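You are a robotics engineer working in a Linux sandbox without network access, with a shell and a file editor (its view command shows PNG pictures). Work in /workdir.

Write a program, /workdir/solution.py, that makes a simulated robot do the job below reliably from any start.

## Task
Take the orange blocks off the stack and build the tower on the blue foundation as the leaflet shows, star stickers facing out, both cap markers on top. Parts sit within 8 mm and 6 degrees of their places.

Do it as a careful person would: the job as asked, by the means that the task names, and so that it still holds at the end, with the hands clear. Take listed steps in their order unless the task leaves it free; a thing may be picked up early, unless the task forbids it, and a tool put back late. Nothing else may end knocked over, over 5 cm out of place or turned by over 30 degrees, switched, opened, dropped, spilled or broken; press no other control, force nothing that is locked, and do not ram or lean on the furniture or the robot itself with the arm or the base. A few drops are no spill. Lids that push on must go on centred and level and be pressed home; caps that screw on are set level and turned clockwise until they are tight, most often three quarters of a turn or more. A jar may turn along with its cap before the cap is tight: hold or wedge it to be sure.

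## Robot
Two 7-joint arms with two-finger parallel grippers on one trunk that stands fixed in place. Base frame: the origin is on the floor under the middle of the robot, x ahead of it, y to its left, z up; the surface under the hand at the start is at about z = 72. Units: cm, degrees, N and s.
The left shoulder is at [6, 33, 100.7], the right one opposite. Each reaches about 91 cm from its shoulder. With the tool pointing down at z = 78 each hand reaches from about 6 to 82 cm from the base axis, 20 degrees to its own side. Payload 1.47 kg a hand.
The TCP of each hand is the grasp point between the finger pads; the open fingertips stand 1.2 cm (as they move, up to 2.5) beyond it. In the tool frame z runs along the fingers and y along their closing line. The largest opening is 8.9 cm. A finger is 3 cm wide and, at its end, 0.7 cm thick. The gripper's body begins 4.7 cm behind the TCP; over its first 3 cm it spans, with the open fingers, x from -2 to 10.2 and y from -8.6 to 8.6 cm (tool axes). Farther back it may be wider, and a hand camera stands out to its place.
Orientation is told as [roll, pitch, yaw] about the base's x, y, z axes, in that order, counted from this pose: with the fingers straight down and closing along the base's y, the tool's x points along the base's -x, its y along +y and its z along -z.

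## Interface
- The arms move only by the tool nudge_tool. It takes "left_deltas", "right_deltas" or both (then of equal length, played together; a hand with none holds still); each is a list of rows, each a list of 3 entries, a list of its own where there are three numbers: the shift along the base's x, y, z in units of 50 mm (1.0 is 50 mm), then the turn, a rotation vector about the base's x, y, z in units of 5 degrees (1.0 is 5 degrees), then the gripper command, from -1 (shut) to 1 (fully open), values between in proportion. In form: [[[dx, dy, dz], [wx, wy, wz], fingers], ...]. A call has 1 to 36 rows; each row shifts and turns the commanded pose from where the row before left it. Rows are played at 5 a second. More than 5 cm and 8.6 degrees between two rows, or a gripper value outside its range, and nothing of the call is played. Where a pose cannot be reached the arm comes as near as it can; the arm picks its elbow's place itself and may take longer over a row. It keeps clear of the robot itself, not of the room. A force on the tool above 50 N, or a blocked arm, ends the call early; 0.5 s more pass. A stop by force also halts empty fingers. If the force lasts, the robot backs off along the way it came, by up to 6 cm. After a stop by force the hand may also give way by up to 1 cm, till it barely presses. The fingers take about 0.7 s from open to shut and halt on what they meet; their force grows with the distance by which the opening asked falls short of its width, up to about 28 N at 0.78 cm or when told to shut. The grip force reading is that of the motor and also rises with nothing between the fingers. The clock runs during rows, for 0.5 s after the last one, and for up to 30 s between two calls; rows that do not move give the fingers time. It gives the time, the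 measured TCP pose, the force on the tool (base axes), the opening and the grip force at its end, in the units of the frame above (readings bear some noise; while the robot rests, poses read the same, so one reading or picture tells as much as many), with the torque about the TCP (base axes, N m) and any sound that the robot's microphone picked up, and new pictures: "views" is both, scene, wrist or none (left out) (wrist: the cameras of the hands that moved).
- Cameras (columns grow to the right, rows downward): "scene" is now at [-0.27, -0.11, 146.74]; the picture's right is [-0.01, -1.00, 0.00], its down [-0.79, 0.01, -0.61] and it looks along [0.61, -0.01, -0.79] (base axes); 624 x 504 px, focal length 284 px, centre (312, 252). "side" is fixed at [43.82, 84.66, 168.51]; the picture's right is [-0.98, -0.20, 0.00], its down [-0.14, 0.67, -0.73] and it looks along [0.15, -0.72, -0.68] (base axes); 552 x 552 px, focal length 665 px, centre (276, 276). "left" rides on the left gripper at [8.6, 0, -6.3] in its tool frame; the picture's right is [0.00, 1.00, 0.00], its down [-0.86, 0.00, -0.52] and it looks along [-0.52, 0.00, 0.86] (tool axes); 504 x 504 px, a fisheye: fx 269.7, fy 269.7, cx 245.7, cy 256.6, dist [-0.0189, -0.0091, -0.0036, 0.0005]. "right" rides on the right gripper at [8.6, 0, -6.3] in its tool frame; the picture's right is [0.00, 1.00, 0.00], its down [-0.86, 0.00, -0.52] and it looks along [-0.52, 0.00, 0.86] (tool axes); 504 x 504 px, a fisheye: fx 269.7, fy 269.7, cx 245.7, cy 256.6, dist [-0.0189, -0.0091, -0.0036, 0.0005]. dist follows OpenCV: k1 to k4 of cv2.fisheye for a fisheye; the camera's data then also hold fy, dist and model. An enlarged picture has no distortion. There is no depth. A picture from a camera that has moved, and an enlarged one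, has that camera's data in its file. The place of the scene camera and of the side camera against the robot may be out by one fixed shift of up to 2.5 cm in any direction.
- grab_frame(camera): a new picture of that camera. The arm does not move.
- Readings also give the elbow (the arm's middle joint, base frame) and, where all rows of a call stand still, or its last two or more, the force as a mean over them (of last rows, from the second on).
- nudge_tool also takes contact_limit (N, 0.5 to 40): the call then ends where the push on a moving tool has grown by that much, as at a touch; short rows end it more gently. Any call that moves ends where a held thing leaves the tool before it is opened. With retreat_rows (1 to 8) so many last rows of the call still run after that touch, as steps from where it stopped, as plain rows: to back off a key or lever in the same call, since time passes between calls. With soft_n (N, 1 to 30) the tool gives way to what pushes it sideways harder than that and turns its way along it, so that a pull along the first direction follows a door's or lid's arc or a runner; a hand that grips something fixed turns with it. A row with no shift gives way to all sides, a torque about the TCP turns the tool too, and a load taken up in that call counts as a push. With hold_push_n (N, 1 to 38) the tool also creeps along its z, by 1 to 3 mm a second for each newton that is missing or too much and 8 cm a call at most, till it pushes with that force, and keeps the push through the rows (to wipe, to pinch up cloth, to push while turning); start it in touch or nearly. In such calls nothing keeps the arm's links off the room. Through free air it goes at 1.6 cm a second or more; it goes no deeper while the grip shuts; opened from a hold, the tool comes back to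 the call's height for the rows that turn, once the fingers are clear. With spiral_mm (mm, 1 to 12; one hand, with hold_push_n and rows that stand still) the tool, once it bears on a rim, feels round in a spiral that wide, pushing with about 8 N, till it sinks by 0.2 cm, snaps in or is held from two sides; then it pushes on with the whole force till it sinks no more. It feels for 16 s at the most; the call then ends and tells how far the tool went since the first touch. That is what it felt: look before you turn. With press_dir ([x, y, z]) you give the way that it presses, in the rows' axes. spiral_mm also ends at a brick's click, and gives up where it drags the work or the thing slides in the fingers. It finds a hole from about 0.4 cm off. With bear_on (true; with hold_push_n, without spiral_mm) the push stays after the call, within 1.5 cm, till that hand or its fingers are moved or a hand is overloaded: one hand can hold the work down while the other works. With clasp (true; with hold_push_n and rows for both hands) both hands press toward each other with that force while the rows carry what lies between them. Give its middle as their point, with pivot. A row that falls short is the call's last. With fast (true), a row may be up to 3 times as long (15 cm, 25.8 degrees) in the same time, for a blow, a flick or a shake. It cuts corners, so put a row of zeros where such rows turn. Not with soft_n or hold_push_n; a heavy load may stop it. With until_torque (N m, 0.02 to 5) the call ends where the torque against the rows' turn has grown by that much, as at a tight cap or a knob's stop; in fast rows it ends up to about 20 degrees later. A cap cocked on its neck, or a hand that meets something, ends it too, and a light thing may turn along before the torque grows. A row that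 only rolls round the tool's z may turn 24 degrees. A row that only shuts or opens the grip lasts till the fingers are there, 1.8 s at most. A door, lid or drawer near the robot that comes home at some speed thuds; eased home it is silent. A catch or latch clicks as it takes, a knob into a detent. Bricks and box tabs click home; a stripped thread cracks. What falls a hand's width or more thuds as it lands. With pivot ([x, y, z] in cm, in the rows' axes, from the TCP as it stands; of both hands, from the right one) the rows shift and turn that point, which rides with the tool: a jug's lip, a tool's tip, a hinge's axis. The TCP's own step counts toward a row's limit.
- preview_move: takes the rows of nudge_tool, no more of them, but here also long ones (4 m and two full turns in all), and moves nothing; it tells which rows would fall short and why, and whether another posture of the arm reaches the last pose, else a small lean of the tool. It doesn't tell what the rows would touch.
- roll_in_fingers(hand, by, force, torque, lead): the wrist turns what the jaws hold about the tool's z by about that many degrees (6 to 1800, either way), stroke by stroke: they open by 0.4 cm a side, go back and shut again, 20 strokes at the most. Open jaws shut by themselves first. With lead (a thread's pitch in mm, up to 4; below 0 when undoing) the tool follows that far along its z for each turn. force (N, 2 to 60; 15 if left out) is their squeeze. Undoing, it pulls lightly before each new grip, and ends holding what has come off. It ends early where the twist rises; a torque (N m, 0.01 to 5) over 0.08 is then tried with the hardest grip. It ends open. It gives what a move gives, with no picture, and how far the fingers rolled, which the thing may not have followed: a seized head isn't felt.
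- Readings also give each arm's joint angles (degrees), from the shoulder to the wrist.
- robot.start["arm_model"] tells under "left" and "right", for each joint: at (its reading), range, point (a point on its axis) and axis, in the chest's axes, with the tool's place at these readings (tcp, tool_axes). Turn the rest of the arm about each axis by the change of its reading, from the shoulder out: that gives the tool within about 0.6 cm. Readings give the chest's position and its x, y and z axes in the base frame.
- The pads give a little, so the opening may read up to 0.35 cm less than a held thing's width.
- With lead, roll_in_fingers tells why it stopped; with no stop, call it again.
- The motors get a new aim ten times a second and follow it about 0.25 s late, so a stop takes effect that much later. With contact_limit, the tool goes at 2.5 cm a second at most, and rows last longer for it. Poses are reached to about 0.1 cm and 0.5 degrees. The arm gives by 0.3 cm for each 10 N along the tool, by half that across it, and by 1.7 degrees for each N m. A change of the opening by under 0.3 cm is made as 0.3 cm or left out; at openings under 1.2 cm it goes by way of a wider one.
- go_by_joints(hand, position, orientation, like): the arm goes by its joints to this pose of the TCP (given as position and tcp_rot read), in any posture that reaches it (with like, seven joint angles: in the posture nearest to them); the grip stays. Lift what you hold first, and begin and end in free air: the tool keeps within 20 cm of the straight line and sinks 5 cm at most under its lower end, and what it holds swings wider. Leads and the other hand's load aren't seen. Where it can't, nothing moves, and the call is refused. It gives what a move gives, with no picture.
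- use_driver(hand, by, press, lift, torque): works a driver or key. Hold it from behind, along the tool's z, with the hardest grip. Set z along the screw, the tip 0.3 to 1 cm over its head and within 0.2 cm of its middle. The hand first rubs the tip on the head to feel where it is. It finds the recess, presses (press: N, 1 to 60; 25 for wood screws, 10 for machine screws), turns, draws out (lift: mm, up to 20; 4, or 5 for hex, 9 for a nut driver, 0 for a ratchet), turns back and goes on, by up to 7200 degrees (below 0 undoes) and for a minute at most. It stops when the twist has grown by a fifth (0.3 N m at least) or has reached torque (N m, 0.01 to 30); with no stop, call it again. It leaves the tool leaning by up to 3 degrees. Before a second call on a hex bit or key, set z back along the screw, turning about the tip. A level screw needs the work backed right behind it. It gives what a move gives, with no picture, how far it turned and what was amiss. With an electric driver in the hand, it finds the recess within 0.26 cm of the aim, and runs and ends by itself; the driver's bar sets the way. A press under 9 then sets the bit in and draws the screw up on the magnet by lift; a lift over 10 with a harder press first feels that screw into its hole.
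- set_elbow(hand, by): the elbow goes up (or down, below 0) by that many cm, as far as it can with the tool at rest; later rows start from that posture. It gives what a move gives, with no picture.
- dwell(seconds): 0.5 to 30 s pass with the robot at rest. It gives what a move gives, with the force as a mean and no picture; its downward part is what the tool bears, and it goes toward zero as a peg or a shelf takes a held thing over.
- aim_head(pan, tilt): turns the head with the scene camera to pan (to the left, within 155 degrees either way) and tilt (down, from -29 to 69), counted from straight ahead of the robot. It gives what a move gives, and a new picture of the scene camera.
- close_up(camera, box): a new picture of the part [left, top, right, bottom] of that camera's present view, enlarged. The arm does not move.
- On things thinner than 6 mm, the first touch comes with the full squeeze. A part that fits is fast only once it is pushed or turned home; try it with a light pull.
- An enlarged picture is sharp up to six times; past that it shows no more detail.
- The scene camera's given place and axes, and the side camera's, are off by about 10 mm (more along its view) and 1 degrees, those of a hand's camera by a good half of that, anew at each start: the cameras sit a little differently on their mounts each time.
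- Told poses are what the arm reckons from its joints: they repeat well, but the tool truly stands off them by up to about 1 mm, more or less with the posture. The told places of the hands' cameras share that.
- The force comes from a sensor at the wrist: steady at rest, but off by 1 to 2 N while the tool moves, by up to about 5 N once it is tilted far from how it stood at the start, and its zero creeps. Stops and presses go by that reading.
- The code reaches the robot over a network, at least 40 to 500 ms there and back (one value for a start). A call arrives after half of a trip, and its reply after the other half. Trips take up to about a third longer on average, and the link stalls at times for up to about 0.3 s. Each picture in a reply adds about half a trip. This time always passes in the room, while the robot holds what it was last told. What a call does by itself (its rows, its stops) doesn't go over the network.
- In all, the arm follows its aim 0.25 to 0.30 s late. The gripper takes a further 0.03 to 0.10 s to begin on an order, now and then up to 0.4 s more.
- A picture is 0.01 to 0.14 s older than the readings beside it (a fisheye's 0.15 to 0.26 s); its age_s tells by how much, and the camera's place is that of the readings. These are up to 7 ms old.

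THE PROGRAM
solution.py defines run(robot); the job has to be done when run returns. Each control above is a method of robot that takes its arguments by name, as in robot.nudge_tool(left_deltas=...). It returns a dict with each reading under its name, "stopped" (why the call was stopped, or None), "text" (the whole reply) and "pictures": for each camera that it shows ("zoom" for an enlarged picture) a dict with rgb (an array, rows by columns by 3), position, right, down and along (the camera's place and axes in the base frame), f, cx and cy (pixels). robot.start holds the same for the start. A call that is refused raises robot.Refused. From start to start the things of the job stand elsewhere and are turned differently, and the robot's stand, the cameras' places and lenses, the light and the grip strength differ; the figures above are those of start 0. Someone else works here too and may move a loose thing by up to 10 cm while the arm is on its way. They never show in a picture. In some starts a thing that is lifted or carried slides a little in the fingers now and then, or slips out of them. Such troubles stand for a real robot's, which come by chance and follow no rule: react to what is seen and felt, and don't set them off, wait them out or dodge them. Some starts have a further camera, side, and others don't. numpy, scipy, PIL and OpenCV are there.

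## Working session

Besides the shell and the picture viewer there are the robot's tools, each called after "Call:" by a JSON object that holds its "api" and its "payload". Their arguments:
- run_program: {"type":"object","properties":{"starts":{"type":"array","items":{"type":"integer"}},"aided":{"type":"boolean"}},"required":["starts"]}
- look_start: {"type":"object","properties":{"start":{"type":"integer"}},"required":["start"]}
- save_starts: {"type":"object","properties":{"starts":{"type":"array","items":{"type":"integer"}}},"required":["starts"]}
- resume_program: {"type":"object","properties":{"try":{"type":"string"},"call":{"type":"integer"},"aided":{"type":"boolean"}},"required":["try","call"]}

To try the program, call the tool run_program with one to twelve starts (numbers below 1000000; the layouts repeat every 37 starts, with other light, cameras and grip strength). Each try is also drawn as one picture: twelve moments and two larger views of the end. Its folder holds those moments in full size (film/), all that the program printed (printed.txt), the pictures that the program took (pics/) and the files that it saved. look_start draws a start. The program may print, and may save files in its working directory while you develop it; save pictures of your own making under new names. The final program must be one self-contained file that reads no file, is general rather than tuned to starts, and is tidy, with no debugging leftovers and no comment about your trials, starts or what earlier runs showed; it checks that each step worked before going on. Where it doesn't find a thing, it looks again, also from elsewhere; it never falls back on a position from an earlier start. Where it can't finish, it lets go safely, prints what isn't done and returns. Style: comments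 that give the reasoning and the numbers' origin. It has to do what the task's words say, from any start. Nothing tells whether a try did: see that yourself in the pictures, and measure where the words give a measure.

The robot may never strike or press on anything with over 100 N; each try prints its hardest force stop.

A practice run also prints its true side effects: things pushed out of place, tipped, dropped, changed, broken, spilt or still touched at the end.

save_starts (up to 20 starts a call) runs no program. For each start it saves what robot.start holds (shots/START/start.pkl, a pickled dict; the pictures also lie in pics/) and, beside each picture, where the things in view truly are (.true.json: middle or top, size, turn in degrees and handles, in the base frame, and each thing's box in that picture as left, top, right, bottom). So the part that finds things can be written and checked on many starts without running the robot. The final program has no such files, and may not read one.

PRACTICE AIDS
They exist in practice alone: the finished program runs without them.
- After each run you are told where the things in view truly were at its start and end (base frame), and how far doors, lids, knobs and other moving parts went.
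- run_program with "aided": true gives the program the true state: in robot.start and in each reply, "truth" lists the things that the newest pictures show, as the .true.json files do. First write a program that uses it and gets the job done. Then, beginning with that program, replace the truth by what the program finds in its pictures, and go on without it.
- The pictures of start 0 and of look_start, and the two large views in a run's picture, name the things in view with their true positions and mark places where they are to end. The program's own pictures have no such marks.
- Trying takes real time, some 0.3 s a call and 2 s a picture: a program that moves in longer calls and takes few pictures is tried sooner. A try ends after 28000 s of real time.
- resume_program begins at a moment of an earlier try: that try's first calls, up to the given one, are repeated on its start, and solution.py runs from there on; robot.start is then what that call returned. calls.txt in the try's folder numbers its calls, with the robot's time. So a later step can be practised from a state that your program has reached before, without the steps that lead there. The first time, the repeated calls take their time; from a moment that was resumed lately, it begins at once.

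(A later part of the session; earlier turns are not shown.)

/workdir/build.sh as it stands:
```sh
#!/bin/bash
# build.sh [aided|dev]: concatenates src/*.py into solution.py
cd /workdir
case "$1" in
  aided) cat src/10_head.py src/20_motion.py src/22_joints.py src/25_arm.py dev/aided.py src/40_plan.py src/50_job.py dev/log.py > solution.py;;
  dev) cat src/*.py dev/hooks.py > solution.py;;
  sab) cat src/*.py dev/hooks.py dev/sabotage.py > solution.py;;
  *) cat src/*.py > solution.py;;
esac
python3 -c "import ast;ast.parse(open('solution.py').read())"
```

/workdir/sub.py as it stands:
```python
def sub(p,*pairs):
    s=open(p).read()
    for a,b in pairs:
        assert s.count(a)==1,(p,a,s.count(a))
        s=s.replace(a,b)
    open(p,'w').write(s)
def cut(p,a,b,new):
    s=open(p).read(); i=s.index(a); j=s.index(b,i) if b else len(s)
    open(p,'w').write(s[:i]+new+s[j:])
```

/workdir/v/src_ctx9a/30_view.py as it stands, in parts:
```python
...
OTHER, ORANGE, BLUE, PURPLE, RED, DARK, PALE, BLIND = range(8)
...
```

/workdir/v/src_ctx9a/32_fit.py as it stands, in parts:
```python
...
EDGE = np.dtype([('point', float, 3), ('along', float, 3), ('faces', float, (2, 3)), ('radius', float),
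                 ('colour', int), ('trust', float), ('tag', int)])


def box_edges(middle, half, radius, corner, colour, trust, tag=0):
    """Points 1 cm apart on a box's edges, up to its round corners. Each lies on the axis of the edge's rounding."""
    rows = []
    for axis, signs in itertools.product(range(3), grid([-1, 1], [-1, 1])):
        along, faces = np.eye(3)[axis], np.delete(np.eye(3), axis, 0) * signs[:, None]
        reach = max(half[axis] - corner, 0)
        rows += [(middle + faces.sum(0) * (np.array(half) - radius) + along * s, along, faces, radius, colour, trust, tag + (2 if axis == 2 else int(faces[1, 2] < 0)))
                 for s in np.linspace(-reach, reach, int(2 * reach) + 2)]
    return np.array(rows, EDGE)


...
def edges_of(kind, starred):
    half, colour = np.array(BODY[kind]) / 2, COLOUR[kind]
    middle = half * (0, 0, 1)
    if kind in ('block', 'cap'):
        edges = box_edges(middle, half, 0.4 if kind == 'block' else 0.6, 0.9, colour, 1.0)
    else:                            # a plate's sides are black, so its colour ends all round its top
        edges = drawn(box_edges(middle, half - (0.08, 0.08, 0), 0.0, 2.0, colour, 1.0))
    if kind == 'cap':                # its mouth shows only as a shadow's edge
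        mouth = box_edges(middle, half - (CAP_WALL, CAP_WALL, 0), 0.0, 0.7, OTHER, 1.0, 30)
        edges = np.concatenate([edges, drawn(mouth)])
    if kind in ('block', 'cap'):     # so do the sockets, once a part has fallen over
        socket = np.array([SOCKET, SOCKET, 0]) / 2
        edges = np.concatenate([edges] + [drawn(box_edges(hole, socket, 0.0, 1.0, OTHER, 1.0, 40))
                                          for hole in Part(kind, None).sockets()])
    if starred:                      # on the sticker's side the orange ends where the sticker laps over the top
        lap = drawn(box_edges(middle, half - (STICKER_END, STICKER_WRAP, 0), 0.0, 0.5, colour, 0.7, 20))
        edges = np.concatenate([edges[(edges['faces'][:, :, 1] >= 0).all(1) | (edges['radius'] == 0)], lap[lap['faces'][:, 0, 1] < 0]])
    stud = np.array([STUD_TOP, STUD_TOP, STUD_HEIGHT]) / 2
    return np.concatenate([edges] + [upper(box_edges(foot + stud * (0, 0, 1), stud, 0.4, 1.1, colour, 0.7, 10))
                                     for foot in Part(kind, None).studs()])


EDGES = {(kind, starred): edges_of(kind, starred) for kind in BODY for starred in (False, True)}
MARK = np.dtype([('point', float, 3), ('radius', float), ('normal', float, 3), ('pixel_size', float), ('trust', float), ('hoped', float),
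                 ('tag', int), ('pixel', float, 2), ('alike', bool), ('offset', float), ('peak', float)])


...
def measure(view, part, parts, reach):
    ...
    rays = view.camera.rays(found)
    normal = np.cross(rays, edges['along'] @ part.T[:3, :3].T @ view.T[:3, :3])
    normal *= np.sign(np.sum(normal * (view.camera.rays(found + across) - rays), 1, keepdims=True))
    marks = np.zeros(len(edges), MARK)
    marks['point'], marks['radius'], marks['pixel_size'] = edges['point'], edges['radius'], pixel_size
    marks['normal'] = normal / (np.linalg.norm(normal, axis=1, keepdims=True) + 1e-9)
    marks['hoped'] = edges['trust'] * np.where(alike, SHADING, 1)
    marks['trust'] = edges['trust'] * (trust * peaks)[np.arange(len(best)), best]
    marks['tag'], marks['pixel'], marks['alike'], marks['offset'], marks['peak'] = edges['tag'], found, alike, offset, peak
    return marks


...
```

```bash
cd /workdir && export OMP_NUM_THREADS=1 && python3 - <<'E'
from sub import sub
sub('src/32_fit.py',
("""                 ('colour', int), ('trust', float), ('tag', int)])""","""                 ('colour', int), ('trust', float)])"""),
("def box_edges(middle, half, radius, corner, colour, trust, tag=0):","def box_edges(middle, half, radius, corner, colour, trust):"),
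(", radius, colour, trust, tag + (2 if axis == 2 else int(faces[1, 2] < 0)))",", radius, colour, trust)"),
("0.0, 0.7, OTHER, 1.0, 30)","0.0, 0.7, OTHER, 1.0)"),
("0.0, 1.0, OTHER, 1.0, 40))","0.0, 1.0, OTHER, 1.0))"),
("0.0, 0.5, colour, 0.7, 20))","0.0, 0.5, colour, 0.7))"),
("0.4, 1.1, colour, 0.7, 10))","0.4, 1.1, colour, 0.7))"),
("""MARK = np.dtype([('point', float, 3), ('radius', float), ('normal', float, 3), ('pixel_size', float), ('trust', float), ('hoped', float),
                 ('tag', int), ('pixel', float, 2), ('alike', bool), ('offset', float), ('peak', float)])
""","""# An edge point as found in a view: the plane through the camera that touches it, the cm that a pixel spans there,
# the trust in this find, and the trust that a clean find would have had.
MARK = np.dtype([('point', float, 3), ('radius', float), ('normal', float, 3), ('pixel_size', float),
                 ('trust', float), ('hoped', float)])
"""),
("""    marks['tag'], marks['pixel'], marks['alike'], marks['offset'], marks['peak'] = edges['tag'], found, alike, offset, peak
""",""))
E
./build.sh dev; (python3 offplan.py $(seq 0 2 36) > /tmp/op0.txt 2>&1 & python3 offplan.py $(seq 1 2 36) > /tmp/op1.txt 2>&1; wait); sort -n /tmp/op0.txt /tmp/op1.txt | cut -c1-150
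```

```text
0  R50 L30 L0 L0 L60 R20 L50 L0 L50 L40 R20 R40  30.6s
1  R50 L40 L12 L0 L60 R30 L40 L0 L50 L30 R30 R40  26.2s
2  R12 L30 L0 L0 R0 L0 R30 L20 R0 R0 R0 R0  8.2s
3  L40 L20 L0 L0 R30 L0 R50 L0 L30 L50 R20 L30  9.0s
4  L0 L0 L30 L50 R20 L30 L30 L0 R0 R30 R0 R0  9.6s
5  R50 L50 L30 L0 R40t16 L30 L60 L12 L60 L50 R40 R30  56.6s
6  L0 L0 L20 L50 L50 L12 L30 L0 R12 L50 R30 L30  9.0s
7  L0 L0 L0 L0 L0 L0 L0 L0 L0 L0 R0 R40  7.4s
8  R30 R0 R12 L0 R0 R0 R20 L20 R0 R0 R30 R0  13.3s
9  L0 L0 L0 L0 L0 L0 L0 L0 L0 L0 R0 R20  9.5s
10  R0 R30 L20 L0 R0 L20 R20 L0 R0 R20 R0 R0  9.5s
11  L20 L0 L0 L0 R30 L12 L0 L0 R0 L20 R20 R0  7.6s
12  L50 L20 L0 L0 R50 L0 R50 L0 R20 L0> L40 R30 L30  14.8s
13  R0> R20 L30 L0 L0 R12 L20 R40 L0 R0 R40 R0 R0  30.6s
14  R40 L40 L20 L0 L50t8 R30 L50 L12 L50 L40 R40 R20  66.5s
15  R50 L30 L0 L0 R50 L0 L0 L0> R12 L0> R30 R20 R30 L40  13.4s
16  R20 R20 R30 L0 R0 R20 R30 L20 R0 R0 R0 R20  7.6s
17  L0 L0 L0 L30 L20 L0 L0 L0 L20 L0 R20 R0  7.8s
18  R40 L50 L30 L0 R30 L40 L50 L12 L50 L40 R40 R20  9.4s
19  R0 L20 L0 L0 R0 R12 L30 L0 R0 R30 R0 R0  7.8s
20  R40 L40 L20 L0 R40 L30 L50 L0 L50 L40 R40 R0  6.7s
21  L20 L0 L0 L0 L0 L0 L0 L0 L0 L0 L20 R0  11.9s
22  L0 L0 L0 L0 L0 L20 L0 L0 R0 L0 R0 R0  7.4s
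23  L30 L0 L0 L0 L40 L0 L20 L0 R0 L12 R30 R0  7.6s
24  R20 L30 L0 L0 R12 L30 L30 L0 R0 L30 R20 R0  8.6s
25  R50 L40 L20 L0 R50t8 L0 R50t4 L20 R40 L0> R50 R40 R40  59.3s
26  L30 L0 L0 L0 L30 L0 L50 L0 R0 L0 R20 R10  6.5s
27  L20 L0 L0 L0 L0 L0 L30 L0 L0 L20 L20 R30  11.4s
28  L40 L12 L0 L0 R30 L0 L50 L0 L20 L40 R0 R0  9.0s
29  L0 L0 L0 L0 L0 L20 L0 L0 R0 L12 R0 R0  7.0s
30  L40 L12 L0 L0 R30 L0 L50 L0 L20 L40 R0 R0  7.7s
31  L40 L20 L0 L0 R40 L0 R50 L0 R0 L20 R30 L20  9.5s
32  R20 L20 L0 L0 R0 L20 L20 L0 R0 L30 R20 R0  7.0s
33  R30 R20 L20 L0 R12 R12 R50 L0 R0 R20 R30 R20  12.1s
34  R0 L0 L0 L0 R0 L0 L0 L0 R0 L0 R0 R0  7.0s
35  L0 L0 L0 L20 L0 L0 L0 L30 L0 L12 R0 R0  10.3s
36  R40 L20 L0 L0 R30 L0 R40 L0 L40 L50 R30 R20  9.2s
```

Call:
{"api": "run_program", "payload": {"starts": [394,395,396,397,398,399,400,401,402,403,404,405], "aided": true}}

```text
start 394: the program ran to its end; ended at 754 s after 354 calls; force stops 0; side effects: none; picture: runs/021_start394/film.png
truly, at the start (base frame, cm): foundation plate middle [59.8, -20.4, 74.8], turned 72.0 degrees; practice block middle [46.6, 26.3, 91.5], turned -87.0 degrees; practice block middle [67.2, 27.3, 91.5], turned -87.0 degrees; practice block middle [46.1, 36.6, 91.5], turned -87.0 degrees; practice block middle [66.7, 37.6, 91.5], turned -87.0 degrees; practice block middle [46.6, 26.3, 81.3], turned -87.0 degrees; practice block middle [67.2, 27.3, 81.3], turned -87.0 degrees; practice block middle [46.1, 36.6, 81.3], turned -87.0 degrees; practice block middle [66.7, 37.6, 81.3], turned -87.0 degrees; starred practice block middle [47.1, 16.0, 81.3], turned -87.0 degrees; starred practice block middle [67.7, 17.0, 81.3], turned -87.0 degrees; cap marker middle [50.8, -59.7,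 76.7], turned 5.0 degrees; cap marker middle [71.1, -54.3, 76.7], turned -108.0 degrees
truly, at the end (base frame, cm): foundation plate middle [59.8, -20.4, 74.8], turned 72.0 degrees; practice block middle [54.9, -35.0, 81.3], turned -108.0 degrees; practice block middle [58.0, -25.2, 81.3], turned -108.0 degrees; practice block middle [64.5, -5.5, 81.3], turned -108.0 degrees; practice block middle [61.2, -15.4, 81.3], turned -108.0 degrees; practice block middle [61.5, -31.7, 91.5], turned 162.0 degrees; practice block middle [68.0, -12.2, 91.5], turned 162.0 degrees; practice block middle [51.7, -28.6, 91.5], turned 162.0 degrees; practice block middle [58.1, -9.0, 91.5], turned 162.0 degrees; starred practice block middle [64.6, -22.1, 101.7], turned -18.0 degrees; starred practice block middle [54.8, -18.9, 101.7], turned 162.0 degrees; cap marker middle [53.2, -23.5, 110.2], turned 72.0 degrees; cap marker middle [66.3, -17.0, 110.2], turned -108.0 degrees
The tower stands as the leaflet shows.
done t 753 real 1294 looks 132
verdict [0.22, 0.22, 0.24, 0.16, 0.13, 0.1, 0.05, 0.05, 0.15, 0.15, 0.14, 0.25] [True, True]

start 395: the program ran to its end; ended at 988 s after 412 calls; force stops 0; side effects: none; picture: runs/021_start395/film.png
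truly, at the start (base frame, cm): foundation plate middle [73.7, -7.5, 74.8], turned 176.0 degrees; practice block middle [53.4, 26.3, 91.5], turned -84.0 degrees; practice block middle [73.9, 28.5, 91.5], turned -84.0 degrees; practice block middle [52.3, 36.5, 91.5], turned -84.0 degrees; practice block middle [72.8, 38.7, 91.5], turned -84.0 degrees; practice block middle [53.4, 26.3, 81.3], turned -84.0 degrees; practice block middle [73.9, 28.5, 81.3], turned -84.0 degrees; practice block middle [52.3, 36.5, 81.3], turned -84.0 degrees; practice block middle [72.8, 38.7, 81.3], turned -84.0 degrees; starred practice block middle [54.5, 16.0, 81.3], turned -84.0 degrees; starred practice block middle [75.0, 18.2, 81.3], turned -84.0 degrees; cap marker middle [63.0, -63.1, 76.7], turned -4.0 degrees; cap marker middle [59.3, -29.9, 76.7], turned -178.0 degrees
truly, at the end (base frame, cm): foundation plate middle [73.7, -7.5, 74.8], turned 176.0 degrees; practice block middle [88.9, -8.4, 81.3], turned 176.0 degrees; practice block middle [58.0, -6.6, 81.3], turned 176.0 degrees; practice block middle [68.3, -7.2, 81.3], turned 177.0 degrees; practice block middle [78.7, -7.9, 81.3], turned 177.0 degrees; practice block middle [84.0, -2.9, 91.5], turned -93.0 degrees; practice block middle [63.4, -1.7, 91.5], turned -93.0 degrees; practice block middle [83.2, -13.1, 91.5], turned -94.0 degrees; practice block middle [62.7, -12.0, 91.5], turned -94.0 degrees; starred practice block middle [73.0, -12.5, 101.7], turned -94.0 degrees; starred practice block middle [73.8, -2.0, 101.7], turned 86.0 degrees; cap marker middle [78.3, -13.0, 110.2], turned -3.0 degrees; cap marker middle [68.6, -2.0, 110.2], turned 177.0 degrees
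Looking again, as a block slipped out of the left hand.
The tower stands as the leaflet shows.
done t 987 real 1568 looks 150
verdict [0.34, 0.27, 0.15, 0.28, 0.39, 0.38, 0.38, 0.49, 0.45, 0.37, 0.34, 0.2] [True, True]

start 396: the program ran to its end; ended at 731 s after 348 calls; force stops 0; side effects: none; picture: runs/021_start396/film.png
truly, at the start (base frame, cm): foundation plate middle [60.4, -5.9, 74.8], turned 176.0 degrees; practice block middle [44.1, 36.0, 91.5], turned -84.0 degrees; practice block middle [64.6, 38.1, 91.5], turned -84.0 degrees; practice block middle [43.0, 46.3, 91.5], turned -84.0 degrees; practice block middle [63.6, 48.4, 91.5], turned -84.0 degrees; practice block middle [44.1, 36.0, 81.3], turned -84.0 degrees; practice block middle [64.6, 38.1, 81.3], turned -84.0 degrees; practice block middle [43.0, 46.3, 81.3], turned -84.0 degrees; practice block middle [63.6, 48.4, 81.3], turned -84.0 degrees; starred practice block middle [45.1, 25.8, 81.3], turned -84.0 degrees; starred practice block middle [65.7, 27.9, 81.3], turned -84.0 degrees; cap marker middle [56.8, -29.3, 76.7], turned 4.0 degrees; cap marker middle [53.2, -48.6, 76.7], turned -149.0 degrees
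truly, at the end (base frame, cm): foundation plate middle [60.4, -5.9, 74.8], turned 176.0 degrees; practice block middle [65.4, -6.0, 81.3], turned 176.0 degrees; practice block middle [75.8, -6.9, 81.3], turned 176.0 degrees; practice block middle [55.2, -5.5, 81.3], turned 175.0 degrees; practice block middle [44.9, -4.6, 81.3], turned 176.0 degrees; practice block middle [50.5, 0.1, 91.5], turned -94.0 degrees; practice block middle [70.8, -1.5, 91.5], turned -94.0 degrees; practice block middle [49.5, -10.1, 91.5], turned -95.0 degrees; practice block middle [70.0, -11.8, 91.5], turned -94.0 degrees; starred practice block middle [59.9, -10.8, 101.7], turned -94.0 degrees; starred practice block middle [60.7, -0.7, 101.7], turned 85.0 degrees; cap marker middle [65.0, -11.2, 110.2], turned -4.0 degrees; cap marker middle [55.5, -0.2, 110.2], turned -95.0 degrees
The tower stands as the leaflet shows.
done t 730 real 1224 looks 132
verdict [0.24, 0.09, 0.3, 0.09, 0.15, 0.24, 0.35, 0.32, 0.1, 0.28, 0.26, 0.28] [True, True]

start 397: the program ran to its end; ended at 738 s after 355 calls; force stops 0; side effects: none; picture: runs/021_start397/film.png
truly, at the start (base frame, cm): foundation plate middle [59.5, 4.5, 74.8], turned -15.0 degrees; practice block middle [51.8, 41.9, 91.5], turned -81.0 degrees; practice block middle [72.2, 45.2, 91.5], turned -81.0 degrees; practice block middle [50.2, 52.1, 91.5], turned -81.0 degrees; practice block middle [70.5, 55.4, 91.5], turned -81.0 degrees; practice block middle [51.8, 41.9, 81.3], turned -81.0 degrees; practice block middle [72.2, 45.2, 81.3], turned -81.0 degrees; practice block middle [50.2, 52.1, 81.3], turned -81.0 degrees; practice block middle [70.5, 55.4, 81.3], turned -81.0 degrees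; starred practice block middle [53.5, 31.7, 81.3], turned -81.0 degrees; starred practice block middle [73.9, 35.1, 81.3], turned -81.0 degrees; cap marker middle [58.3, -20.2, 76.7], turned -118.0 degrees; cap marker middle [46.0, -47.0, 76.7], turned 133.0 degrees
truly, at the end (base frame, cm): foundation plate middle [59.5, 4.5, 74.8], turned -15.0 degrees; practice block middle [44.5, 8.4, 81.3], turned 165.0 degrees; practice block middle [64.6, 3.3, 81.3], turned 165.0 degrees; practice block middle [54.4, 5.7, 81.3], turned 165.0 degrees; practice block middle [74.4, 0.7, 81.3], turned 166.0 degrees; practice block middle [50.9, 12.2, 91.5], turned -105.0 degrees; practice block middle [70.5, 6.9, 91.5], turned -105.0 degrees; practice block middle [67.9, -3.1, 91.5], turned -105.0 degrees; practice block middle [48.0, 2.2, 91.5], turned -105.0 degrees; starred practice block middle [60.6, 9.8, 101.7], turned 75.0 degrees; starred practice block middle [58.0, -0.7, 101.7], turned -105.0 degrees; cap marker middle [55.9, 10.8, 110.2], turned -105.0 degrees; cap marker middle [63.2, -1.8, 110.2], turned 165.0 degrees
The tower stands as the leaflet shows.
done t 738 real 1220 looks 132
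verdict [0.13, 0.19, 0.19, 0.21, 0.08, 0.3, 0.22, 0.23, 0.4, 0.29, 0.11, 0.12] [True, True]

start 398: the program ran to its end; ended at 738 s after 353 calls; force stops 0; side effects: none; picture: runs/021_start398/film.png
truly, at the start (base frame, cm): foundation plate middle [55.4, -13.6, 74.8], turned -12.0 degrees; practice block middle [51.7, 32.9, 91.5], turned -87.0 degrees; practice block middle [72.3, 34.0, 91.5], turned -87.0 degrees; practice block middle [51.1, 43.2, 91.5], turned -87.0 degrees; practice block middle [71.7, 44.3, 91.5], turned -87.0 degrees; practice block middle [51.7, 32.9, 81.3], turned -87.0 degrees; practice block middle [72.3, 34.0, 81.3], turned -87.0 degrees; practice block middle [51.1, 43.2, 81.3], turned -87.0 degrees; practice block middle [71.7, 44.3, 81.3], turned -87.0 degrees; starred practice block middle [52.2, 22.5, 81.3], turned -87.0 degrees; starred practice block middle [72.8, 23.7, 81.3], turned -87.0 degrees; cap marker middle [56.1, -56.0, 76.7], turned -30.0 degrees; cap marker middle [44.2, -40.1, 76.7], turned 5.0 degrees
truly, at the end (base frame, cm): foundation plate middle [55.4, -13.6, 74.8], turned -12.0 degrees; practice block middle [70.7, -16.6, 81.3], turned 169.0 degrees; practice block middle [60.7, -14.8, 81.3], turned 169.0 degrees; practice block middle [50.4, -12.7, 81.3], turned 168.0 degrees; practice block middle [40.3, -10.5, 81.3], turned 168.0 degrees; practice block middle [66.4, -10.5, 91.5], turned -101.0 degrees; practice block middle [46.2, -6.5, 91.5], turned -102.0 degrees; practice block middle [64.4, -20.8, 91.5], turned -102.0 degrees; practice block middle [44.2, -16.5, 91.5], turned -102.0 degrees; starred practice block middle [56.4, -8.7, 101.7], turned 78.0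 degrees; starred practice block middle [54.4, -18.8, 101.7], turned -102.0 degrees; cap marker middle [59.4, -19.7, 110.2], turned -11.0 degrees; cap marker middle [51.5, -7.4, 110.2], turned 79.0 degrees
The tower stands as the leaflet shows.
done t 737 real 1287 looks 132
verdict [0.12, 0.18, 0.3, 0.29, 0.22, 0.26, 0.07, 0.05, 0.16, 0.18, 0.15, 0.11] [True, True]

start 399: the program ran to its end; ended at 884 s after 380 calls; force stops 0; side effects: none; picture: runs/021_start399/film.png
truly, at the start (base frame, cm): foundation plate middle [52.5, -4.6, 74.8], turned -175.0 degrees; practice block middle [49.3, 29.7, 91.5], turned -79.0 degrees; practice block middle [69.5, 33.8, 91.5], turned -79.0 degrees; practice block middle [47.2, 39.8, 91.5], turned -79.0 degrees; practice block middle [67.5, 43.9, 91.5], turned -79.0 degrees; practice block middle [49.3, 29.7, 81.3], turned -79.0 degrees; practice block middle [69.5, 33.8, 81.3], turned -79.0 degrees; practice block middle [47.2, 39.8, 81.3], turned -79.0 degrees; practice block middle [67.5, 43.9, 81.3], turned -79.0 degrees; starred practice block middle [51.3, 19.6, 81.3], turned -79.0 degrees; starred practice block middle [71.5, 23.6, 81.3], turned -79.0 degrees; cap marker middle [43.1, -36.7, 76.7], turned 173.0 degrees; cap marker middle [57.2, -31.5, 76.7], turned 172.0 degrees
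truly, at the end (base frame, cm): foundation plate middle [52.5, -4.6, 74.8], turned -175.0 degrees; practice block middle [57.8, -4.3, 81.3], turned -176.0 degrees; practice block middle [67.9, -3.2, 81.3], turned -175.0 degrees; practice block middle [47.4, -5.1, 81.3], turned -176.0 degrees; practice block middle [37.0, -5.8, 81.3], turned -175.0 degrees; practice block middle [42.7, -10.5, 91.5], turned -85.0 degrees; practice block middle [63.0, -9.0, 91.5], turned -85.0 degrees; practice block middle [41.9, -0.3, 91.5], turned -85.0 degrees; practice block middle [62.2, 1.3, 91.5], turned -85.0 degrees; starred practice block middle [52.8, -9.6, 101.7], turned -85.0 degrees; starred practice block middle [52.0, 0.6, 101.7], turned 95.0 degrees; cap marker middle [46.8, 0.0, 110.2], turned -175.0 degrees; cap marker middle [57.9, -9.3, 110.2], turned -175.0 degrees
Looking again, as a block slipped out of the left hand.
The tower stands as the leaflet shows.
done t 882 real 1410 looks 144
verdict [0.07, 0.23, 0.08, 0.19, 0.27, 0.14, 0.18, 0.14, 0.2, 0.1, 0.21, 0.18] [True, True]

start 400: the program ran to its end; ended at 703 s after 351 calls; force stops 0; side effects: none; picture: runs/021_start400/film.png
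truly, at the start (base frame, cm): foundation plate middle [55.5, -14.3, 74.8], turned 169.0 degrees; practice block middle [49.2, 34.5, 91.5], turned -89.0 degrees; practice block middle [69.9, 35.0, 91.5], turned -89.0 degrees; practice block middle [49.0, 44.9, 91.5], turned -89.0 degrees; practice block middle [69.6, 45.3, 91.5], turned -89.0 degrees; practice block middle [49.2, 34.5, 81.3], turned -89.0 degrees; practice block middle [69.9, 35.0, 81.3], turned -89.0 degrees; practice block middle [49.0, 44.9, 81.3], turned -89.0 degrees; practice block middle [69.6, 45.3, 81.3], turned -89.0 degrees; starred practice block middle [49.4, 24.2, 81.3], turned -89.0 degrees; starred practice block middle [70.1, 24.7, 81.3], turned -89.0 degrees; cap marker middle [43.8, -46.4, 76.7], turned -61.0 degrees; cap marker middle [58.8, -41.5, 76.7], turned 145.0 degrees
truly, at the end (base frame, cm): foundation plate middle [55.5, -14.3, 74.8], turned 169.0 degrees; practice block middle [60.8, -15.3, 81.3], turned 169.0 degrees; practice block middle [70.9, -17.0, 81.3], turned 169.0 degrees; practice block middle [50.6, -13.3, 81.3], turned 169.0 degrees; practice block middle [40.4, -11.4, 81.3], turned 170.0 degrees; practice block middle [66.5, -11.0, 91.5], turned -101.0 degrees; practice block middle [46.4, -7.2, 91.5], turned -101.0 degrees; practice block middle [44.4, -17.4, 91.5], turned -101.0 degrees; practice block middle [64.7, -21.3, 91.5], turned -101.0 degrees; starred practice block middle [56.3, -9.3, 101.7], turned 79.0 degrees; starred practice block middle [54.4, -19.5, 101.7], turned -101.0 degrees; cap marker middle [51.3, -8.2, 110.2], turned -11.0 degrees; cap marker middle [59.6, -20.4, 110.2], turned 169.0 degrees
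The tower stands as the leaflet shows.
done t 703 real 1202 looks 132
verdict [0.1, 0.16, 0.25, 0.34, 0.1, 0.24, 0.05, 0.09, 0.2, 0.19, 0.17, 0.12] [True, True]

start 401: the program ran to its end; ended at 747 s after 357 calls; force stops 0; side effects: none; picture: runs/021_start401/film.png
truly, at the start (base frame, cm): foundation plate middle [64.5, -6.9, 74.8], turned 178.0 degrees; practice block middle [44.7, 36.2, 91.5], turned -77.0 degrees; practice block middle [64.8, 40.7, 91.5], turned -77.0 degrees; practice block middle [42.4, 46.3, 91.5], turned -77.0 degrees; practice block middle [62.6, 50.8, 91.5], turned -77.0 degrees; practice block middle [44.7, 36.2, 81.3], turned -77.0 degrees; practice block middle [64.8, 40.7, 81.3], turned -77.0 degrees; practice block middle [42.4, 46.3, 81.3], turned -77.0 degrees; practice block middle [62.6, 50.8, 81.3], turned -77.0 degrees; starred practice block middle [46.9, 26.2, 81.3], turned -77.0 degrees; starred practice block middle [67.1, 30.7, 81.3], turned -77.0 degrees; cap marker middle [31.5, -14.6, 76.7], turned 37.0 degrees; cap marker middle [42.5, -40.9, 76.7], turned -93.0 degrees
truly, at the end (base frame, cm): foundation plate middle [64.5, -6.9, 74.8], turned 178.0 degrees; practice block middle [69.6, -7.0, 81.3], turned 177.0 degrees; practice block middle [79.8, -7.4, 81.3], turned 178.0 degrees; practice block middle [59.2, -6.5, 81.3], turned 178.0 degrees; practice block middle [49.0, -6.3, 81.3], turned 178.0 degrees; practice block middle [74.7, -2.1, 91.5], turned -92.0 degrees; practice block middle [54.1, -1.3, 91.5], turned -92.0 degrees; practice block middle [74.3, -12.3, 91.5], turned -92.0 degrees; practice block middle [53.7, -11.6, 91.5], turned -93.0 degrees; starred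 practice block middle [64.1, -11.9, 101.7], turned -92.0 degrees; starred practice block middle [64.3, -1.7, 101.7], turned 88.0 degrees; cap marker middle [59.5, -1.4, 110.2], turned 88.0 degrees; cap marker middle [69.2, -12.1, 110.2], turned -2.0 degrees
The tower stands as the leaflet shows.
done t 747 real 1233 looks 132
verdict [0.1, 0.27, 0.11, 0.15, 0.31, 0.28, 0.34, 0.34, 0.39, 0.27, 0.2, 0.31] [True, True]

start 402: the program ran to its end; ended at 957 s after 448 calls; force stops 0; side effects: none; picture: runs/021_start402/film.png
truly, at the start (base frame, cm): foundation plate middle [59.6, -15.8, 74.8], turned 21.0 degrees; practice block middle [46.4, 25.9, 91.5], turned -78.0 degrees; practice block middle [66.6, 30.2, 91.5], turned -78.0 degrees; practice block middle [44.3, 35.9, 91.5], turned -78.0 degrees; practice block middle [64.5, 40.3, 91.5], turned -78.0 degrees; practice block middle [46.4, 25.9, 81.3], turned -78.0 degrees; practice block middle [66.6, 30.2, 81.3], turned -78.0 degrees; practice block middle [44.3, 35.9, 81.3], turned -78.0 degrees; practice block middle [64.5, 40.3, 81.3], turned -78.0 degrees; starred practice block middle [48.6, 15.8, 81.3], turned -78.0 degrees; starred practice block middle [68.8, 20.1, 81.3], turned -78.0 degrees; cap marker middle [45.5, -44.8, 76.7], turned 129.0 degrees; cap marker middle [63.7, -46.8, 76.7], turned 156.0 degrees; stack plate middle [56.5, 28.0, 74.8], turned -78.0 degrees
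truly, at the end (base frame, cm): foundation plate middle [59.6, -15.8, 74.8], turned 21.0 degrees; practice block middle [74.1, -9.9, 81.3], turned -159.0 degrees; practice block middle [64.5, -13.7, 81.3], turned -159.0 degrees; practice block middle [54.8, -17.6, 81.3], turned -159.0 degrees; practice block middle [45.2, -21.3, 81.3], turned -158.0 degrees; practice block middle [71.0, -16.7, 91.5], turned -69.0 degrees; practice block middle [51.8, -24.2, 91.5], turned -69.0 degrees; practice block middle [48.1, -14.7, 91.5], turned -69.0 degrees; practice block middle [67.3, -7.3, 91.5], turned -69.0 degrees; starred practice block middle [61.5, -20.7, 101.7], turned -69.0 degrees; starred practice block middle [57.7, -10.7, 101.7], turned 111.0 degrees; cap marker middle [52.8, -12.7, 110.2], turned -159.0 degrees; cap marker middle [66.2, -18.6, 110.2], turned -159.0 degrees
Looking again, as a block slipped out of the right hand.
Looking again, as a block slipped out of the right hand.
The tower stands as the leaflet shows.
done t 956 real 1567 looks 168
verdict [0.37, 0.28, 0.07, 0.07, 0.23, 0.11, 0.09, 0.07, 0.12, 0.3, 0.2, 0.22] [True, True]

start 403: the program ran to its end; ended at 787 s after 381 calls; force stops 0; side effects: none; picture: runs/021_start403/film.png
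truly, at the start (base frame, cm): foundation plate middle [66.9, -17.5, 74.8], turned -180.0 degrees; practice block middle [46.0, 19.6, 91.5], turned -81.0 degrees; practice block middle [66.4, 22.7, 91.5], turned -81.0 degrees; practice block middle [44.5, 29.9, 91.5], turned -81.0 degrees; practice block middle [64.9, 32.9, 91.5], turned -81.0 degrees; practice block middle [46.0, 19.6, 81.3], turned -81.0 degrees; practice block middle [66.4, 22.7, 81.3], turned -81.0 degrees; practice block middle [44.5, 29.9, 81.3], turned -81.0 degrees; practice block middle [64.9, 32.9, 81.3], turned -81.0 degrees; starred practice block middle [47.5, 9.4, 81.3], turned -81.0 degrees; starred practice block middle [67.9, 12.5, 81.3], turned -81.0 degrees; cap marker middle [36.8, -35.8, 76.7], turned 22.0 degrees; cap marker middle [59.2, -39.1, 76.7], turned 150.0 degrees
truly, at the end (base frame, cm): foundation plate middle [66.9, -17.5, 74.8], turned -180.0 degrees; practice block middle [82.3, -17.4, 81.3], turned -180.0 degrees; practice block middle [61.6, -17.4, 81.3], turned 180.0 degrees; practice block middle [72.1, -17.4, 81.3], turned 180.0 degrees; practice block middle [51.3, -17.5, 81.3], turned -180.0 degrees; practice block middle [56.3, -12.3, 91.5], turned -90.0 degrees; practice block middle [76.9, -12.1, 91.5], turned -90.0 degrees; practice block middle [77.1, -22.4, 91.5], turned -90.0 degrees; practice block middle [56.5, -22.8, 91.5], turned -90.0 degrees; starred practice block middle [66.7, -12.2, 101.7], turned 90.0 degrees; starred practice block middle [66.8, -22.6, 101.7], turned -90.0 degrees; cap marker middle [61.8, -12.3, 110.2], turned 90.0 degrees; cap marker middle [71.9, -22.6, 110.2], turned -180.0 degrees
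Looking again, as a block slipped out of the left hand.
The tower stands as the leaflet shows.
done t 787 real 1395 looks 144
verdict [0.12, 0.12, 0.19, 0.16, 0.27, 0.19, 0.39, 0.31, 0.12, 0.25, 0.19, 0.12] [True, True]

start 404: the program ran to its end; ended at 708 s after 351 calls; force stops 0; side effects: none; picture: runs/021_start404/film.png
truly, at the start (base frame, cm): foundation plate middle [48.7, -14.5, 74.8], turned -167.0 degrees; practice block middle [44.0, 22.3, 91.5], turned -80.0 degrees; practice block middle [64.5, 25.3, 91.5], turned -79.0 degrees; practice block middle [41.8, 32.6, 91.5], turned -80.0 degrees; practice block middle [62.2, 35.6, 91.5], turned -80.0 degrees; practice block middle [44.1, 22.1, 81.3], turned -80.0 degrees; practice block middle [64.4, 25.5, 81.3], turned -80.0 degrees; practice block middle [42.1, 32.4, 81.3], turned -80.0 degrees; practice block middle [62.5, 35.8, 81.3], turned -80.0 degrees; starred practice block middle [45.8, 11.9, 81.3], turned -80.0 degrees; starred practice block middle [66.1, 15.4, 81.3], turned -80.0 degrees; cap marker middle [58.5, -49.8, 76.7], turned -118.0 degrees; cap marker middle [63.7, -37.4, 76.7], turned 86.0 degrees
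truly, at the end (base frame, cm): foundation plate middle [48.7, -14.5, 74.8], turned -167.0 degrees; practice block middle [63.8, -10.9, 81.3], turned -167.0 degrees; practice block middle [53.7, -13.3, 81.3], turned -167.0 degrees; practice block middle [43.6, -15.7, 81.3], turned -167.0 degrees; practice block middle [33.5, -17.9, 81.3], turned -167.0 degrees; practice block middle [59.7, -17.2, 91.5], turned -77.0 degrees; practice block middle [39.8, -21.9, 91.5], turned -77.0 degrees; practice block middle [37.6, -11.6, 91.5], turned -77.0 degrees; practice block middle [57.5, -7.2, 91.5], turned -77.0 degrees; starred practice block middle [49.9, -19.3, 101.7], turned -77.0 degrees; starred practice block middle [47.3, -9.4, 101.7], turned 103.0 degrees; cap marker middle [42.3, -10.5, 110.2], turned -77.0 degrees; cap marker middle [54.8, -18.4, 110.2], turned 103.0 degrees
The tower stands as the leaflet shows.
done t 708 real 1284 looks 132
verdict [0.14, 0.07, 0.1, 0.17, 0.2, 0.09, 0.1, 0.23, 0.23, 0.26, 0.13, 0.28] [True, True]

start 405: the program ran to its end; ended at 802 s after 347 calls; force stops 0; side effects: none; picture: runs/021_start405/film.png
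truly, at the start (base frame, cm): foundation plate middle [52.6, -3.7, 74.8], turned -23.0 degrees; practice block middle [50.8, 36.0, 91.5], turned -93.0 degrees; practice block middle [71.4, 35.0, 91.5], turned -93.0 degrees; practice block middle [51.3, 46.3, 91.5], turned -93.0 degrees; practice block middle [71.9, 45.3, 91.5], turned -93.0 degrees; practice block middle [50.8, 36.0, 81.3], turned -93.0 degrees; practice block middle [71.4, 35.0, 81.3], turned -93.0 degrees; practice block middle [51.3, 46.3, 81.3], turned -93.0 degrees; practice block middle [71.9, 45.3, 81.3], turned -93.0 degrees; starred practice block middle [50.3, 25.6, 81.3], turned -93.0 degrees; starred practice block middle [71.0, 24.7, 81.3], turned -93.0 degrees; cap marker middle [38.8, -35.8, 76.7], turned 132.0 degrees; cap marker middle [56.5, -30.3, 76.7], turned 142.0 degrees
truly, at the end (base frame, cm): foundation plate middle [52.6, -3.7, 74.8], turned -23.0 degrees; practice block middle [38.2, 2.2, 81.3], turned 158.0 degrees; practice block middle [57.3, -5.7, 81.3], turned 158.0 degrees; practice block middle [47.7, -1.7, 81.3], turned 157.0 degrees; practice block middle [66.9, -9.6, 81.3], turned 157.0 degrees; practice block middle [45.0, 5.1, 91.5], turned -112.0 degrees; practice block middle [64.0, -2.7, 91.5], turned -113.0 degrees; practice block middle [41.1, -4.5, 91.5], turned -113.0 degrees; practice block middle [59.9, -12.5, 91.5], turned -113.0 degrees; starred practice block middle [54.4, 1.1, 101.7], turned 68.0 degrees; starred practice block middle [50.3, -8.7, 101.7], turned -112.0 degrees; cap marker middle [49.8, 3.2, 110.2], turned 158.0 degrees; cap marker middle [55.2, -10.4, 110.2], turned 158.0 degrees
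The tower stands as the leaflet shows.
done t 801 real 1336 looks 132
verdict [0.23, 0.17, 0.07, 0.17, 0.14, 0.3, 0.1, 0.18, 0.23, 0.39, 0.19, 0.17] [True, True]
```

```bash
cd /workdir; for r in 020_start162 020_start136; do echo == $r; grep -n -B5 -A12 "grip on a cap failed" runs/$r/out.txt | cut -c1-170; done; cat showlog.py
```

```text
== 020_start162
69-   [110] review, missing [] 9.6s
70-       foundation [ 69.8 -13.2  72. ] err -0.04 0.11 -0.05 yaw -0.2 tilt 0/0 on None  
71-t=635 call 294 next: right cap [ 65.6 -49.   72. ] lean 40 w 0.8 tip 0 -> step 6, back cap 0.6s
72-   [112] confirm cap ok err -0.06 -0.13 0.00 yaw 0.6 tilt 0/0 0.75/55 grp 0.75 0.7s
73-      touch 1.82 above goal; stopped in row 18 (right hand): the force on the tool change
74:Looking again, as the grip on a cap failed.
75-   [122] review, missing [] 16.1s
76-       foundation [ 69.8 -13.2  72. ] err -0.04 0.11 -0.05 yaw -0.2 tilt 0/0 on None  
77-t=694 call 325 next: right cap [ 41.3 -46.   72. ] lean 20 w 0.8 tip 0 -> step 6, front cap 0.6s
78-   [124] confirm cap ok err -0.03 0.06 0.00 yaw 0.2 tilt 0/0 0.82/110 grp 0.82 0.7s
79-   [126] confirm foundation ok err 0.01 0.09 -0.05 yaw -0.2 tilt 0/0 0.48/63 grp 0.85 0.9s
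80-   [126] grip ok err 0.02 -0.05 0.40 yaw -0.2 tilt 0/0 0.73/62 grp 0.73 gap 0.79 0.3s
81-      touch 2.25 above goal; stopped in row 13 (right hand): the force on the tool change
82-   [128] confirm cap ok err -0.02 0.02 0.10 yaw -0.1 tilt 0/0 0.86/96 grp 0.85 1.1s
83-t=741 call 341 next: right cap [ 65.8 -54.4  72. ] lean 40 w 0.8 tip 0 -> step 6, back cap 0.1s
84-   [130] confirm cap ok err -0.06 -0.05 0.00 yaw 0.1 tilt 0/0 0.83/76 grp 0.83 0.6s
85-   [132] confirm foundation ok err -0.07 -0.03 -0.05 yaw -0.3 tilt 0/0 0.40/74 grp 0.80 1.0s
86-   [132] grip ok err -0.06 -0.03 0.35 yaw 0.7 tilt 0/0 0.90/38 grp 0.90 gap 0.79 0.3s
== 020_start136
85-Looking again, as a cap slipped out of the right hand.
86-   [140] review, missing [] 15.9s
87-       foundation [73.4 -7.4 72. ] err -0.28 0.10 -0.05 yaw 0.5 tilt 0/0 on None  
88-t=885 call 384 next: right cap [ 63. -63.  72.] lean 30 w 0.8 tip 0 -> step 6, back cap 0.6s
89-   [142] confirm cap ok err -0.11 0.03 0.00 yaw -0.1 tilt 0/0 0.98/110 grp 0.98 0.4s
90:Looking again, as the grip on a cap failed.
91-   [152] review, missing [] 15.5s
92-       foundation [73.4 -7.4 72. ] err -0.28 0.10 -0.05 yaw 0.5 tilt 0/0 on None  
93-t=959 call 416 next: right cap [ 69.  -32.8  72. ] lean 40 w 0.8 tip 0 -> step 6, front cap 0.5s
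94-   [154] confirm cap ok err -0.02 0.12 0.00 yaw 0.6 tilt 0/0 0.95/33 grp 0.95 0.9s
95-   [156] confirm foundation ok err -0.28 0.09 -0.05 yaw 0.4 tilt 0/0 0.81/69 grp 0.90 1.0s
96-   [156] grip ok err -0.00 0.03 0.19 yaw -0.3 tilt 0/0 0.79/45 grp 0.79 gap 0.79 0.3s
97-      touch 2.08 above goal; stopped in row 13 (right hand): the force on the tool change
98-   [158] confirm cap ok err 0.01 -0.02 0.10 yaw 0.4 tilt 0/0 0.88/55 grp 0.79 1.1s
99-t=1005 call 432 next: right cap [ 56.1 -69.   72. ] lean 40 w 0.8 tip 0 -> step 6, back cap 0.1s
100-   [160] confirm cap ok err -0.08 0.09 0.00 yaw 0.4 tilt 0/0 0.90/110 grp 0.90 0.3s
101-   [162] confirm foundation ok err -0.31 0.05 -0.05 yaw 0.4 tilt 0/0 0.83/62 grp 0.87 0.7s
102-   [162] grip ok err -0.00 -0.12 0.31 yaw -0.4 tilt 0/0 0.98/56 grp 0.98 gap 0.79 0.3s
import json,sys,numpy as np
d=sys.argv[1]; L=[json.loads(l) for l in open(f'runs/{d}/log.jsonl')]
a=int(sys.argv[2]); b=int(sys.argv[3]) if len(sys.argv)>3 else None
for r in (L[a:b] if a<0 else L[a-1:b]):
    q=r['reply']; hs=[k.split('_')[0] for k in r['args'] if k.endswith('deltas')] or ([r['args']['hand']] if 'hand' in r['args'] else [])
    if not hs: continue
    h=hs[0]; rows=r['args'].get(h+'_deltas',[])
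    print(r['n'],q['t'],h[0],len(rows),'p',q[h+'_position'],q[h+'_tcp_rot'],'q',np.round(q[h+'_joint angles']).astype(int).tolist(),'e',np.round(q[h+'_elbow']).astype(int).tolist(),'F',q[h+'_contact_force'],q[h+'_finger_gap'],[x[:170] for x in q['extra'] if 'joints allow' not in x])
```

```bash
cd /workdir && for r in runs/016* runs/017* runs/020* runs/021*; do n=$(grep -c "slipped" $r/out.txt); if [ $n -gt 0 ]; then echo "== $r"; grep -A5 "slipped" $r/out.txt | grep -E "slipped|astray|next:" | cut -c1-150; fi; done
```

```text
== runs/016_start77
Looking again, as a block slipped out of the left hand.
t=511 call 199 next: left block [69.3 45.8 75. ] lean 0 w 5.3 tip 0 -> step 4, block 1 0.3s
== runs/016_start79
Looking again, as a block slipped out of the left hand.
t=353 call 173 next: left block [70.8 37.6 85.2] lean 30 w 5.3 tip 0 -> step 2, block 3 0.7s
== runs/016_start84
Looking again, as a block slipped out of the left hand.
       block [62.6 29.5 90.5] err -0.23 -1.33 -1.16 yaw 1.6 tilt 91/0 BIG on None astray
t=321 call 143 next: left block [62.6 29.5 90.5] lean 40 w 5.3 tip 0.0 -> ('rest', array([58.7, -5.2, 72. ]), 0) 1.1s
Looking again, as a block slipped out of the left hand.
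       block [59.8 28.5 87.9] err -0.30 -0.10 0.22 yaw 0.1 tilt 2/0 on None astray
       block [62.9 19.4 80.9] err -0.63 1.24 -0.32 yaw 0.3 tilt 89/0 BIG on None astray
t=1882 call 737 next: left block [59.8 28.5 87.9] lean 12 w 5.3 tip 0 -> step 2, block 1 0.1s
Looking again, as a block slipped out of the right hand.
t=2251 call 891 next: right block* [43.2 13.3 75. ] lean 0 w 5.3 tip 0 -> step 5, front starred block 0.9s
Looking again, as a block slipped out of the right hand.
t=2361 call 939 next: right block* [63.9 13.9 75. ] lean -10 w 5.3 tip 0 -> step 5, back starred block 0.3s
== runs/017_start87
Looking again, as a block slipped out of the left hand.
t=350 call 136 next: left block [53.5 32.5 85.2] lean 0 w 5.3 tip 0 -> step 2, block 2 1.4s
== runs/017_start90
Looking again, as a block slipped out of the right hand.
t=117 call 53 next: right block [43.8 21.9 85.2] lean 20 w 5.3 tip 0 -> step 2, block 1 2.4s
Looking again, as a block slipped out of the left hand.
t=308 call 140 next: left block [63.3 14.7 85.2] lean 0 w 5.3 tip 0 -> step 2, block 4 0.4s
Looking again, as a block slipped out of the right hand.
t=424 call 191 next: right block [63.2 14.6 75. ] lean 20 w 5.3 tip 0 -> step 3, block 1 3.5s
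== runs/017_start91
Looking again, as a block slipped out of the left hand.
t=850 call 360 next: left block* [73.9 27.6 75. ] lean 12 w 5.3 tip 0 -> step 5, back starred block 0.7s
== runs/017_start93
Looking again, as a block slipped out of the right hand.
t=543 call 241 next: right block* [48.7  8.1 75. ] lean 0 w 5.3 tip 0 -> step 5, back starred block 1.0s
== runs/017_start94
Looking again, as a block slipped out of the left hand.
t=212 call 90 next: left block [50.7 46.7 85.2] lean 20 w 5.3 tip 0 -> step 2, block 2 0.4s
Looking again, as a block slipped out of the left hand.
t=290 call 121 next: left block [50.7 46.4 85.2] lean 12 w 5.3 tip 0 -> step 2, block 2 0.5s
== runs/020_start136
Looking again, as a block slipped out of the left hand.
       block [71.3 32.4 77.6] err 0.00 0.04 0.00 yaw -0.2 tilt 0/0 on None astray [  -0.    0. -174.]
t=550 call 233 next: left block [71.3 32.4 77.6] lean 20 w 5.3 tip 0 -> step 4, block 1 0.1s
Looking again, as a cap slipped out of the right hand.
t=885 call 384 next: right cap [ 63. -63.  72.] lean 30 w 0.8 tip 0 -> step 6, back cap 0.6s
== runs/020_start153
Looking again, as a block slipped out of the left hand.
t=235 call 106 next: left block [49.7 47.9 85.2] lean 0 w 5.3 tip 0 -> step 2, block 4 0.3s
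== runs/020_start199
Looking again, as a block slipped out of the right hand.
t=374 call 170 next: left block [46.4 33.9 75. ] lean 30 w 5.3 tip 0 -> step 3, block 2 0.5s
== runs/020_start227
Looking again, as a block slipped out of the left hand.
t=605 call 270 next: left block* [50.3 27.2 75. ] lean 60 w 5.3 tip 0 -> step 5, back starred block 14.0s
== runs/020_start338
Looking again, as a block slipped out of the left hand.
       block [45.2 48.9 78.6] err -0.10 0.02 0.02 yaw 1.8 tilt 28/28 on None astray [  41.   -3. -166.]
t=453 call 209 next: left block [45.2 48.9 78.6] lean 12 w 5.3 tip 0 -> step 4, block 2 0.9s
== runs/021_start395
Looking again, as a block slipped out of the left hand.
       block [71.4 36.7 77.9] err -0.25 -0.10 0.07 yaw 0.2 tilt 34/34 on None astray [34.  2.  6.]
t=582 call 233 next: left block [71.4 36.7 77.9] lean 30 w 5.3 tip 0 -> step 4, block 1 0.1s
== runs/021_start399
Looking again, as a block slipped out of the left hand.
t=502 call 220 next: left block [67.2 43.9 75. ] lean 0 w 5.3 tip 0 -> step 4, block 1 0.4s
== runs/021_start402
Looking again, as a block slipped out of the right hand.
       block [44.8 23.9 88.8] err 0.04 0.13 0.19 yaw -0.9 tilt 47/47 on None astray [47.  4. 12.]
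t=113 call 55 next: left block [44.8 23.9 88.8] lean 0 w 5.3 tip 0.0 -> ('rest', array([46.4, 25.9, 85.2]), 0) 2.1s
Looking again, as a block slipped out of the right hand.
t=702 call 329 next: right block* [48.5 15.7 75. ] lean 0 w 5.3 tip 0 -> step 5, back starred block 0.9s
== runs/021_start403
Looking again, as a block slipped out of the left hand.
t=455 call 223 next: left block [64.8 33.1 75. ] lean 40 w 5.3 tip 0 -> step 4, block 1 0.4s
```

```bash
cd /workdir && export OMP_NUM_THREADS=1 && cat dev/sabotage.py && (timeout 500 python3 t39.py 019_start118: 019_start112: > /tmp/a.txt 2>&1 & timeout 500 python3 t39.py 019_start120: > /tmp/b.txt 2>&1; wait); cat /tmp/a.txt /tmp/b.txt | cut -c1-400
```

```text
# ---- sabotage: lets go of some loads on their way
_bring=Job.bring
class _S: rng=None; n=0; plan=None
def _bring2(s,arm,carry,spot):
    if _S.rng is None:
        _S.rng=np.random.default_rng(int(abs(s.world.foundation.T[0,3])*1000)); _S.plan={'block':int(_S.rng.integers(1,11)),'cap':int(_S.rng.integers(1,3))}
    kind=carry.part.kind
    if not carry.rough and not getattr(carry,'seen',0):
        carry.seen=1; _S.plan[kind]-=1
        if _S.plan[kind]==0:
            hover,hull,obstacles=s.planner.errand(carry,arm.held,spot)
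            path=arm.reach.route(arm.angles,arm.aim,hover,hull,obstacles,1.1,1.5)
            if path is not None:
                length,at=measured(path); share=_S.rng.uniform(.12,.6)
                arm.follow(at(np.linspace(0,share*length,40)),STEADY)
                print(f'SABOTAGE {kind} at',carry.part.T[:3,3].round(1),f'share {share:.2f}'); arm.load=None; arm.jaws(carry.hold['opening'])
                raise Trouble('sabotage')
    return _bring(s,arm,carry,spot)
Job.bring=_bring2
019_start118: cap [ 63.32 -17.4   76.54] top faces [ 0.54  0.84 -0.01] x [-0.01  0.02  1.  ] table spots 524 522
   left [28  2  0  0  0  0  0] []
   right [28 12 10 10  0  0  0] []
  -> None 10s
019_start112: block [53.53  5.25 77.28] top faces [ 0.26 -0.97  0.04] x [0.97 0.26 0.01] table spots 94 71
   left [22 10  8  8  0  0  0] []
   right [22 16 16 16  0  0  0] []
  -> None 1s
019_start120: cap [ 33.77 -66.16  76.15] top faces [ 0.96 -0.28 -0.  ] x [-0.28 -0.96 -0.01] table spots 540 532
   left [28  0  0  0  0  0  0] []
   right [28 26 16 16  2  2  2] []
  -> None 9s
```

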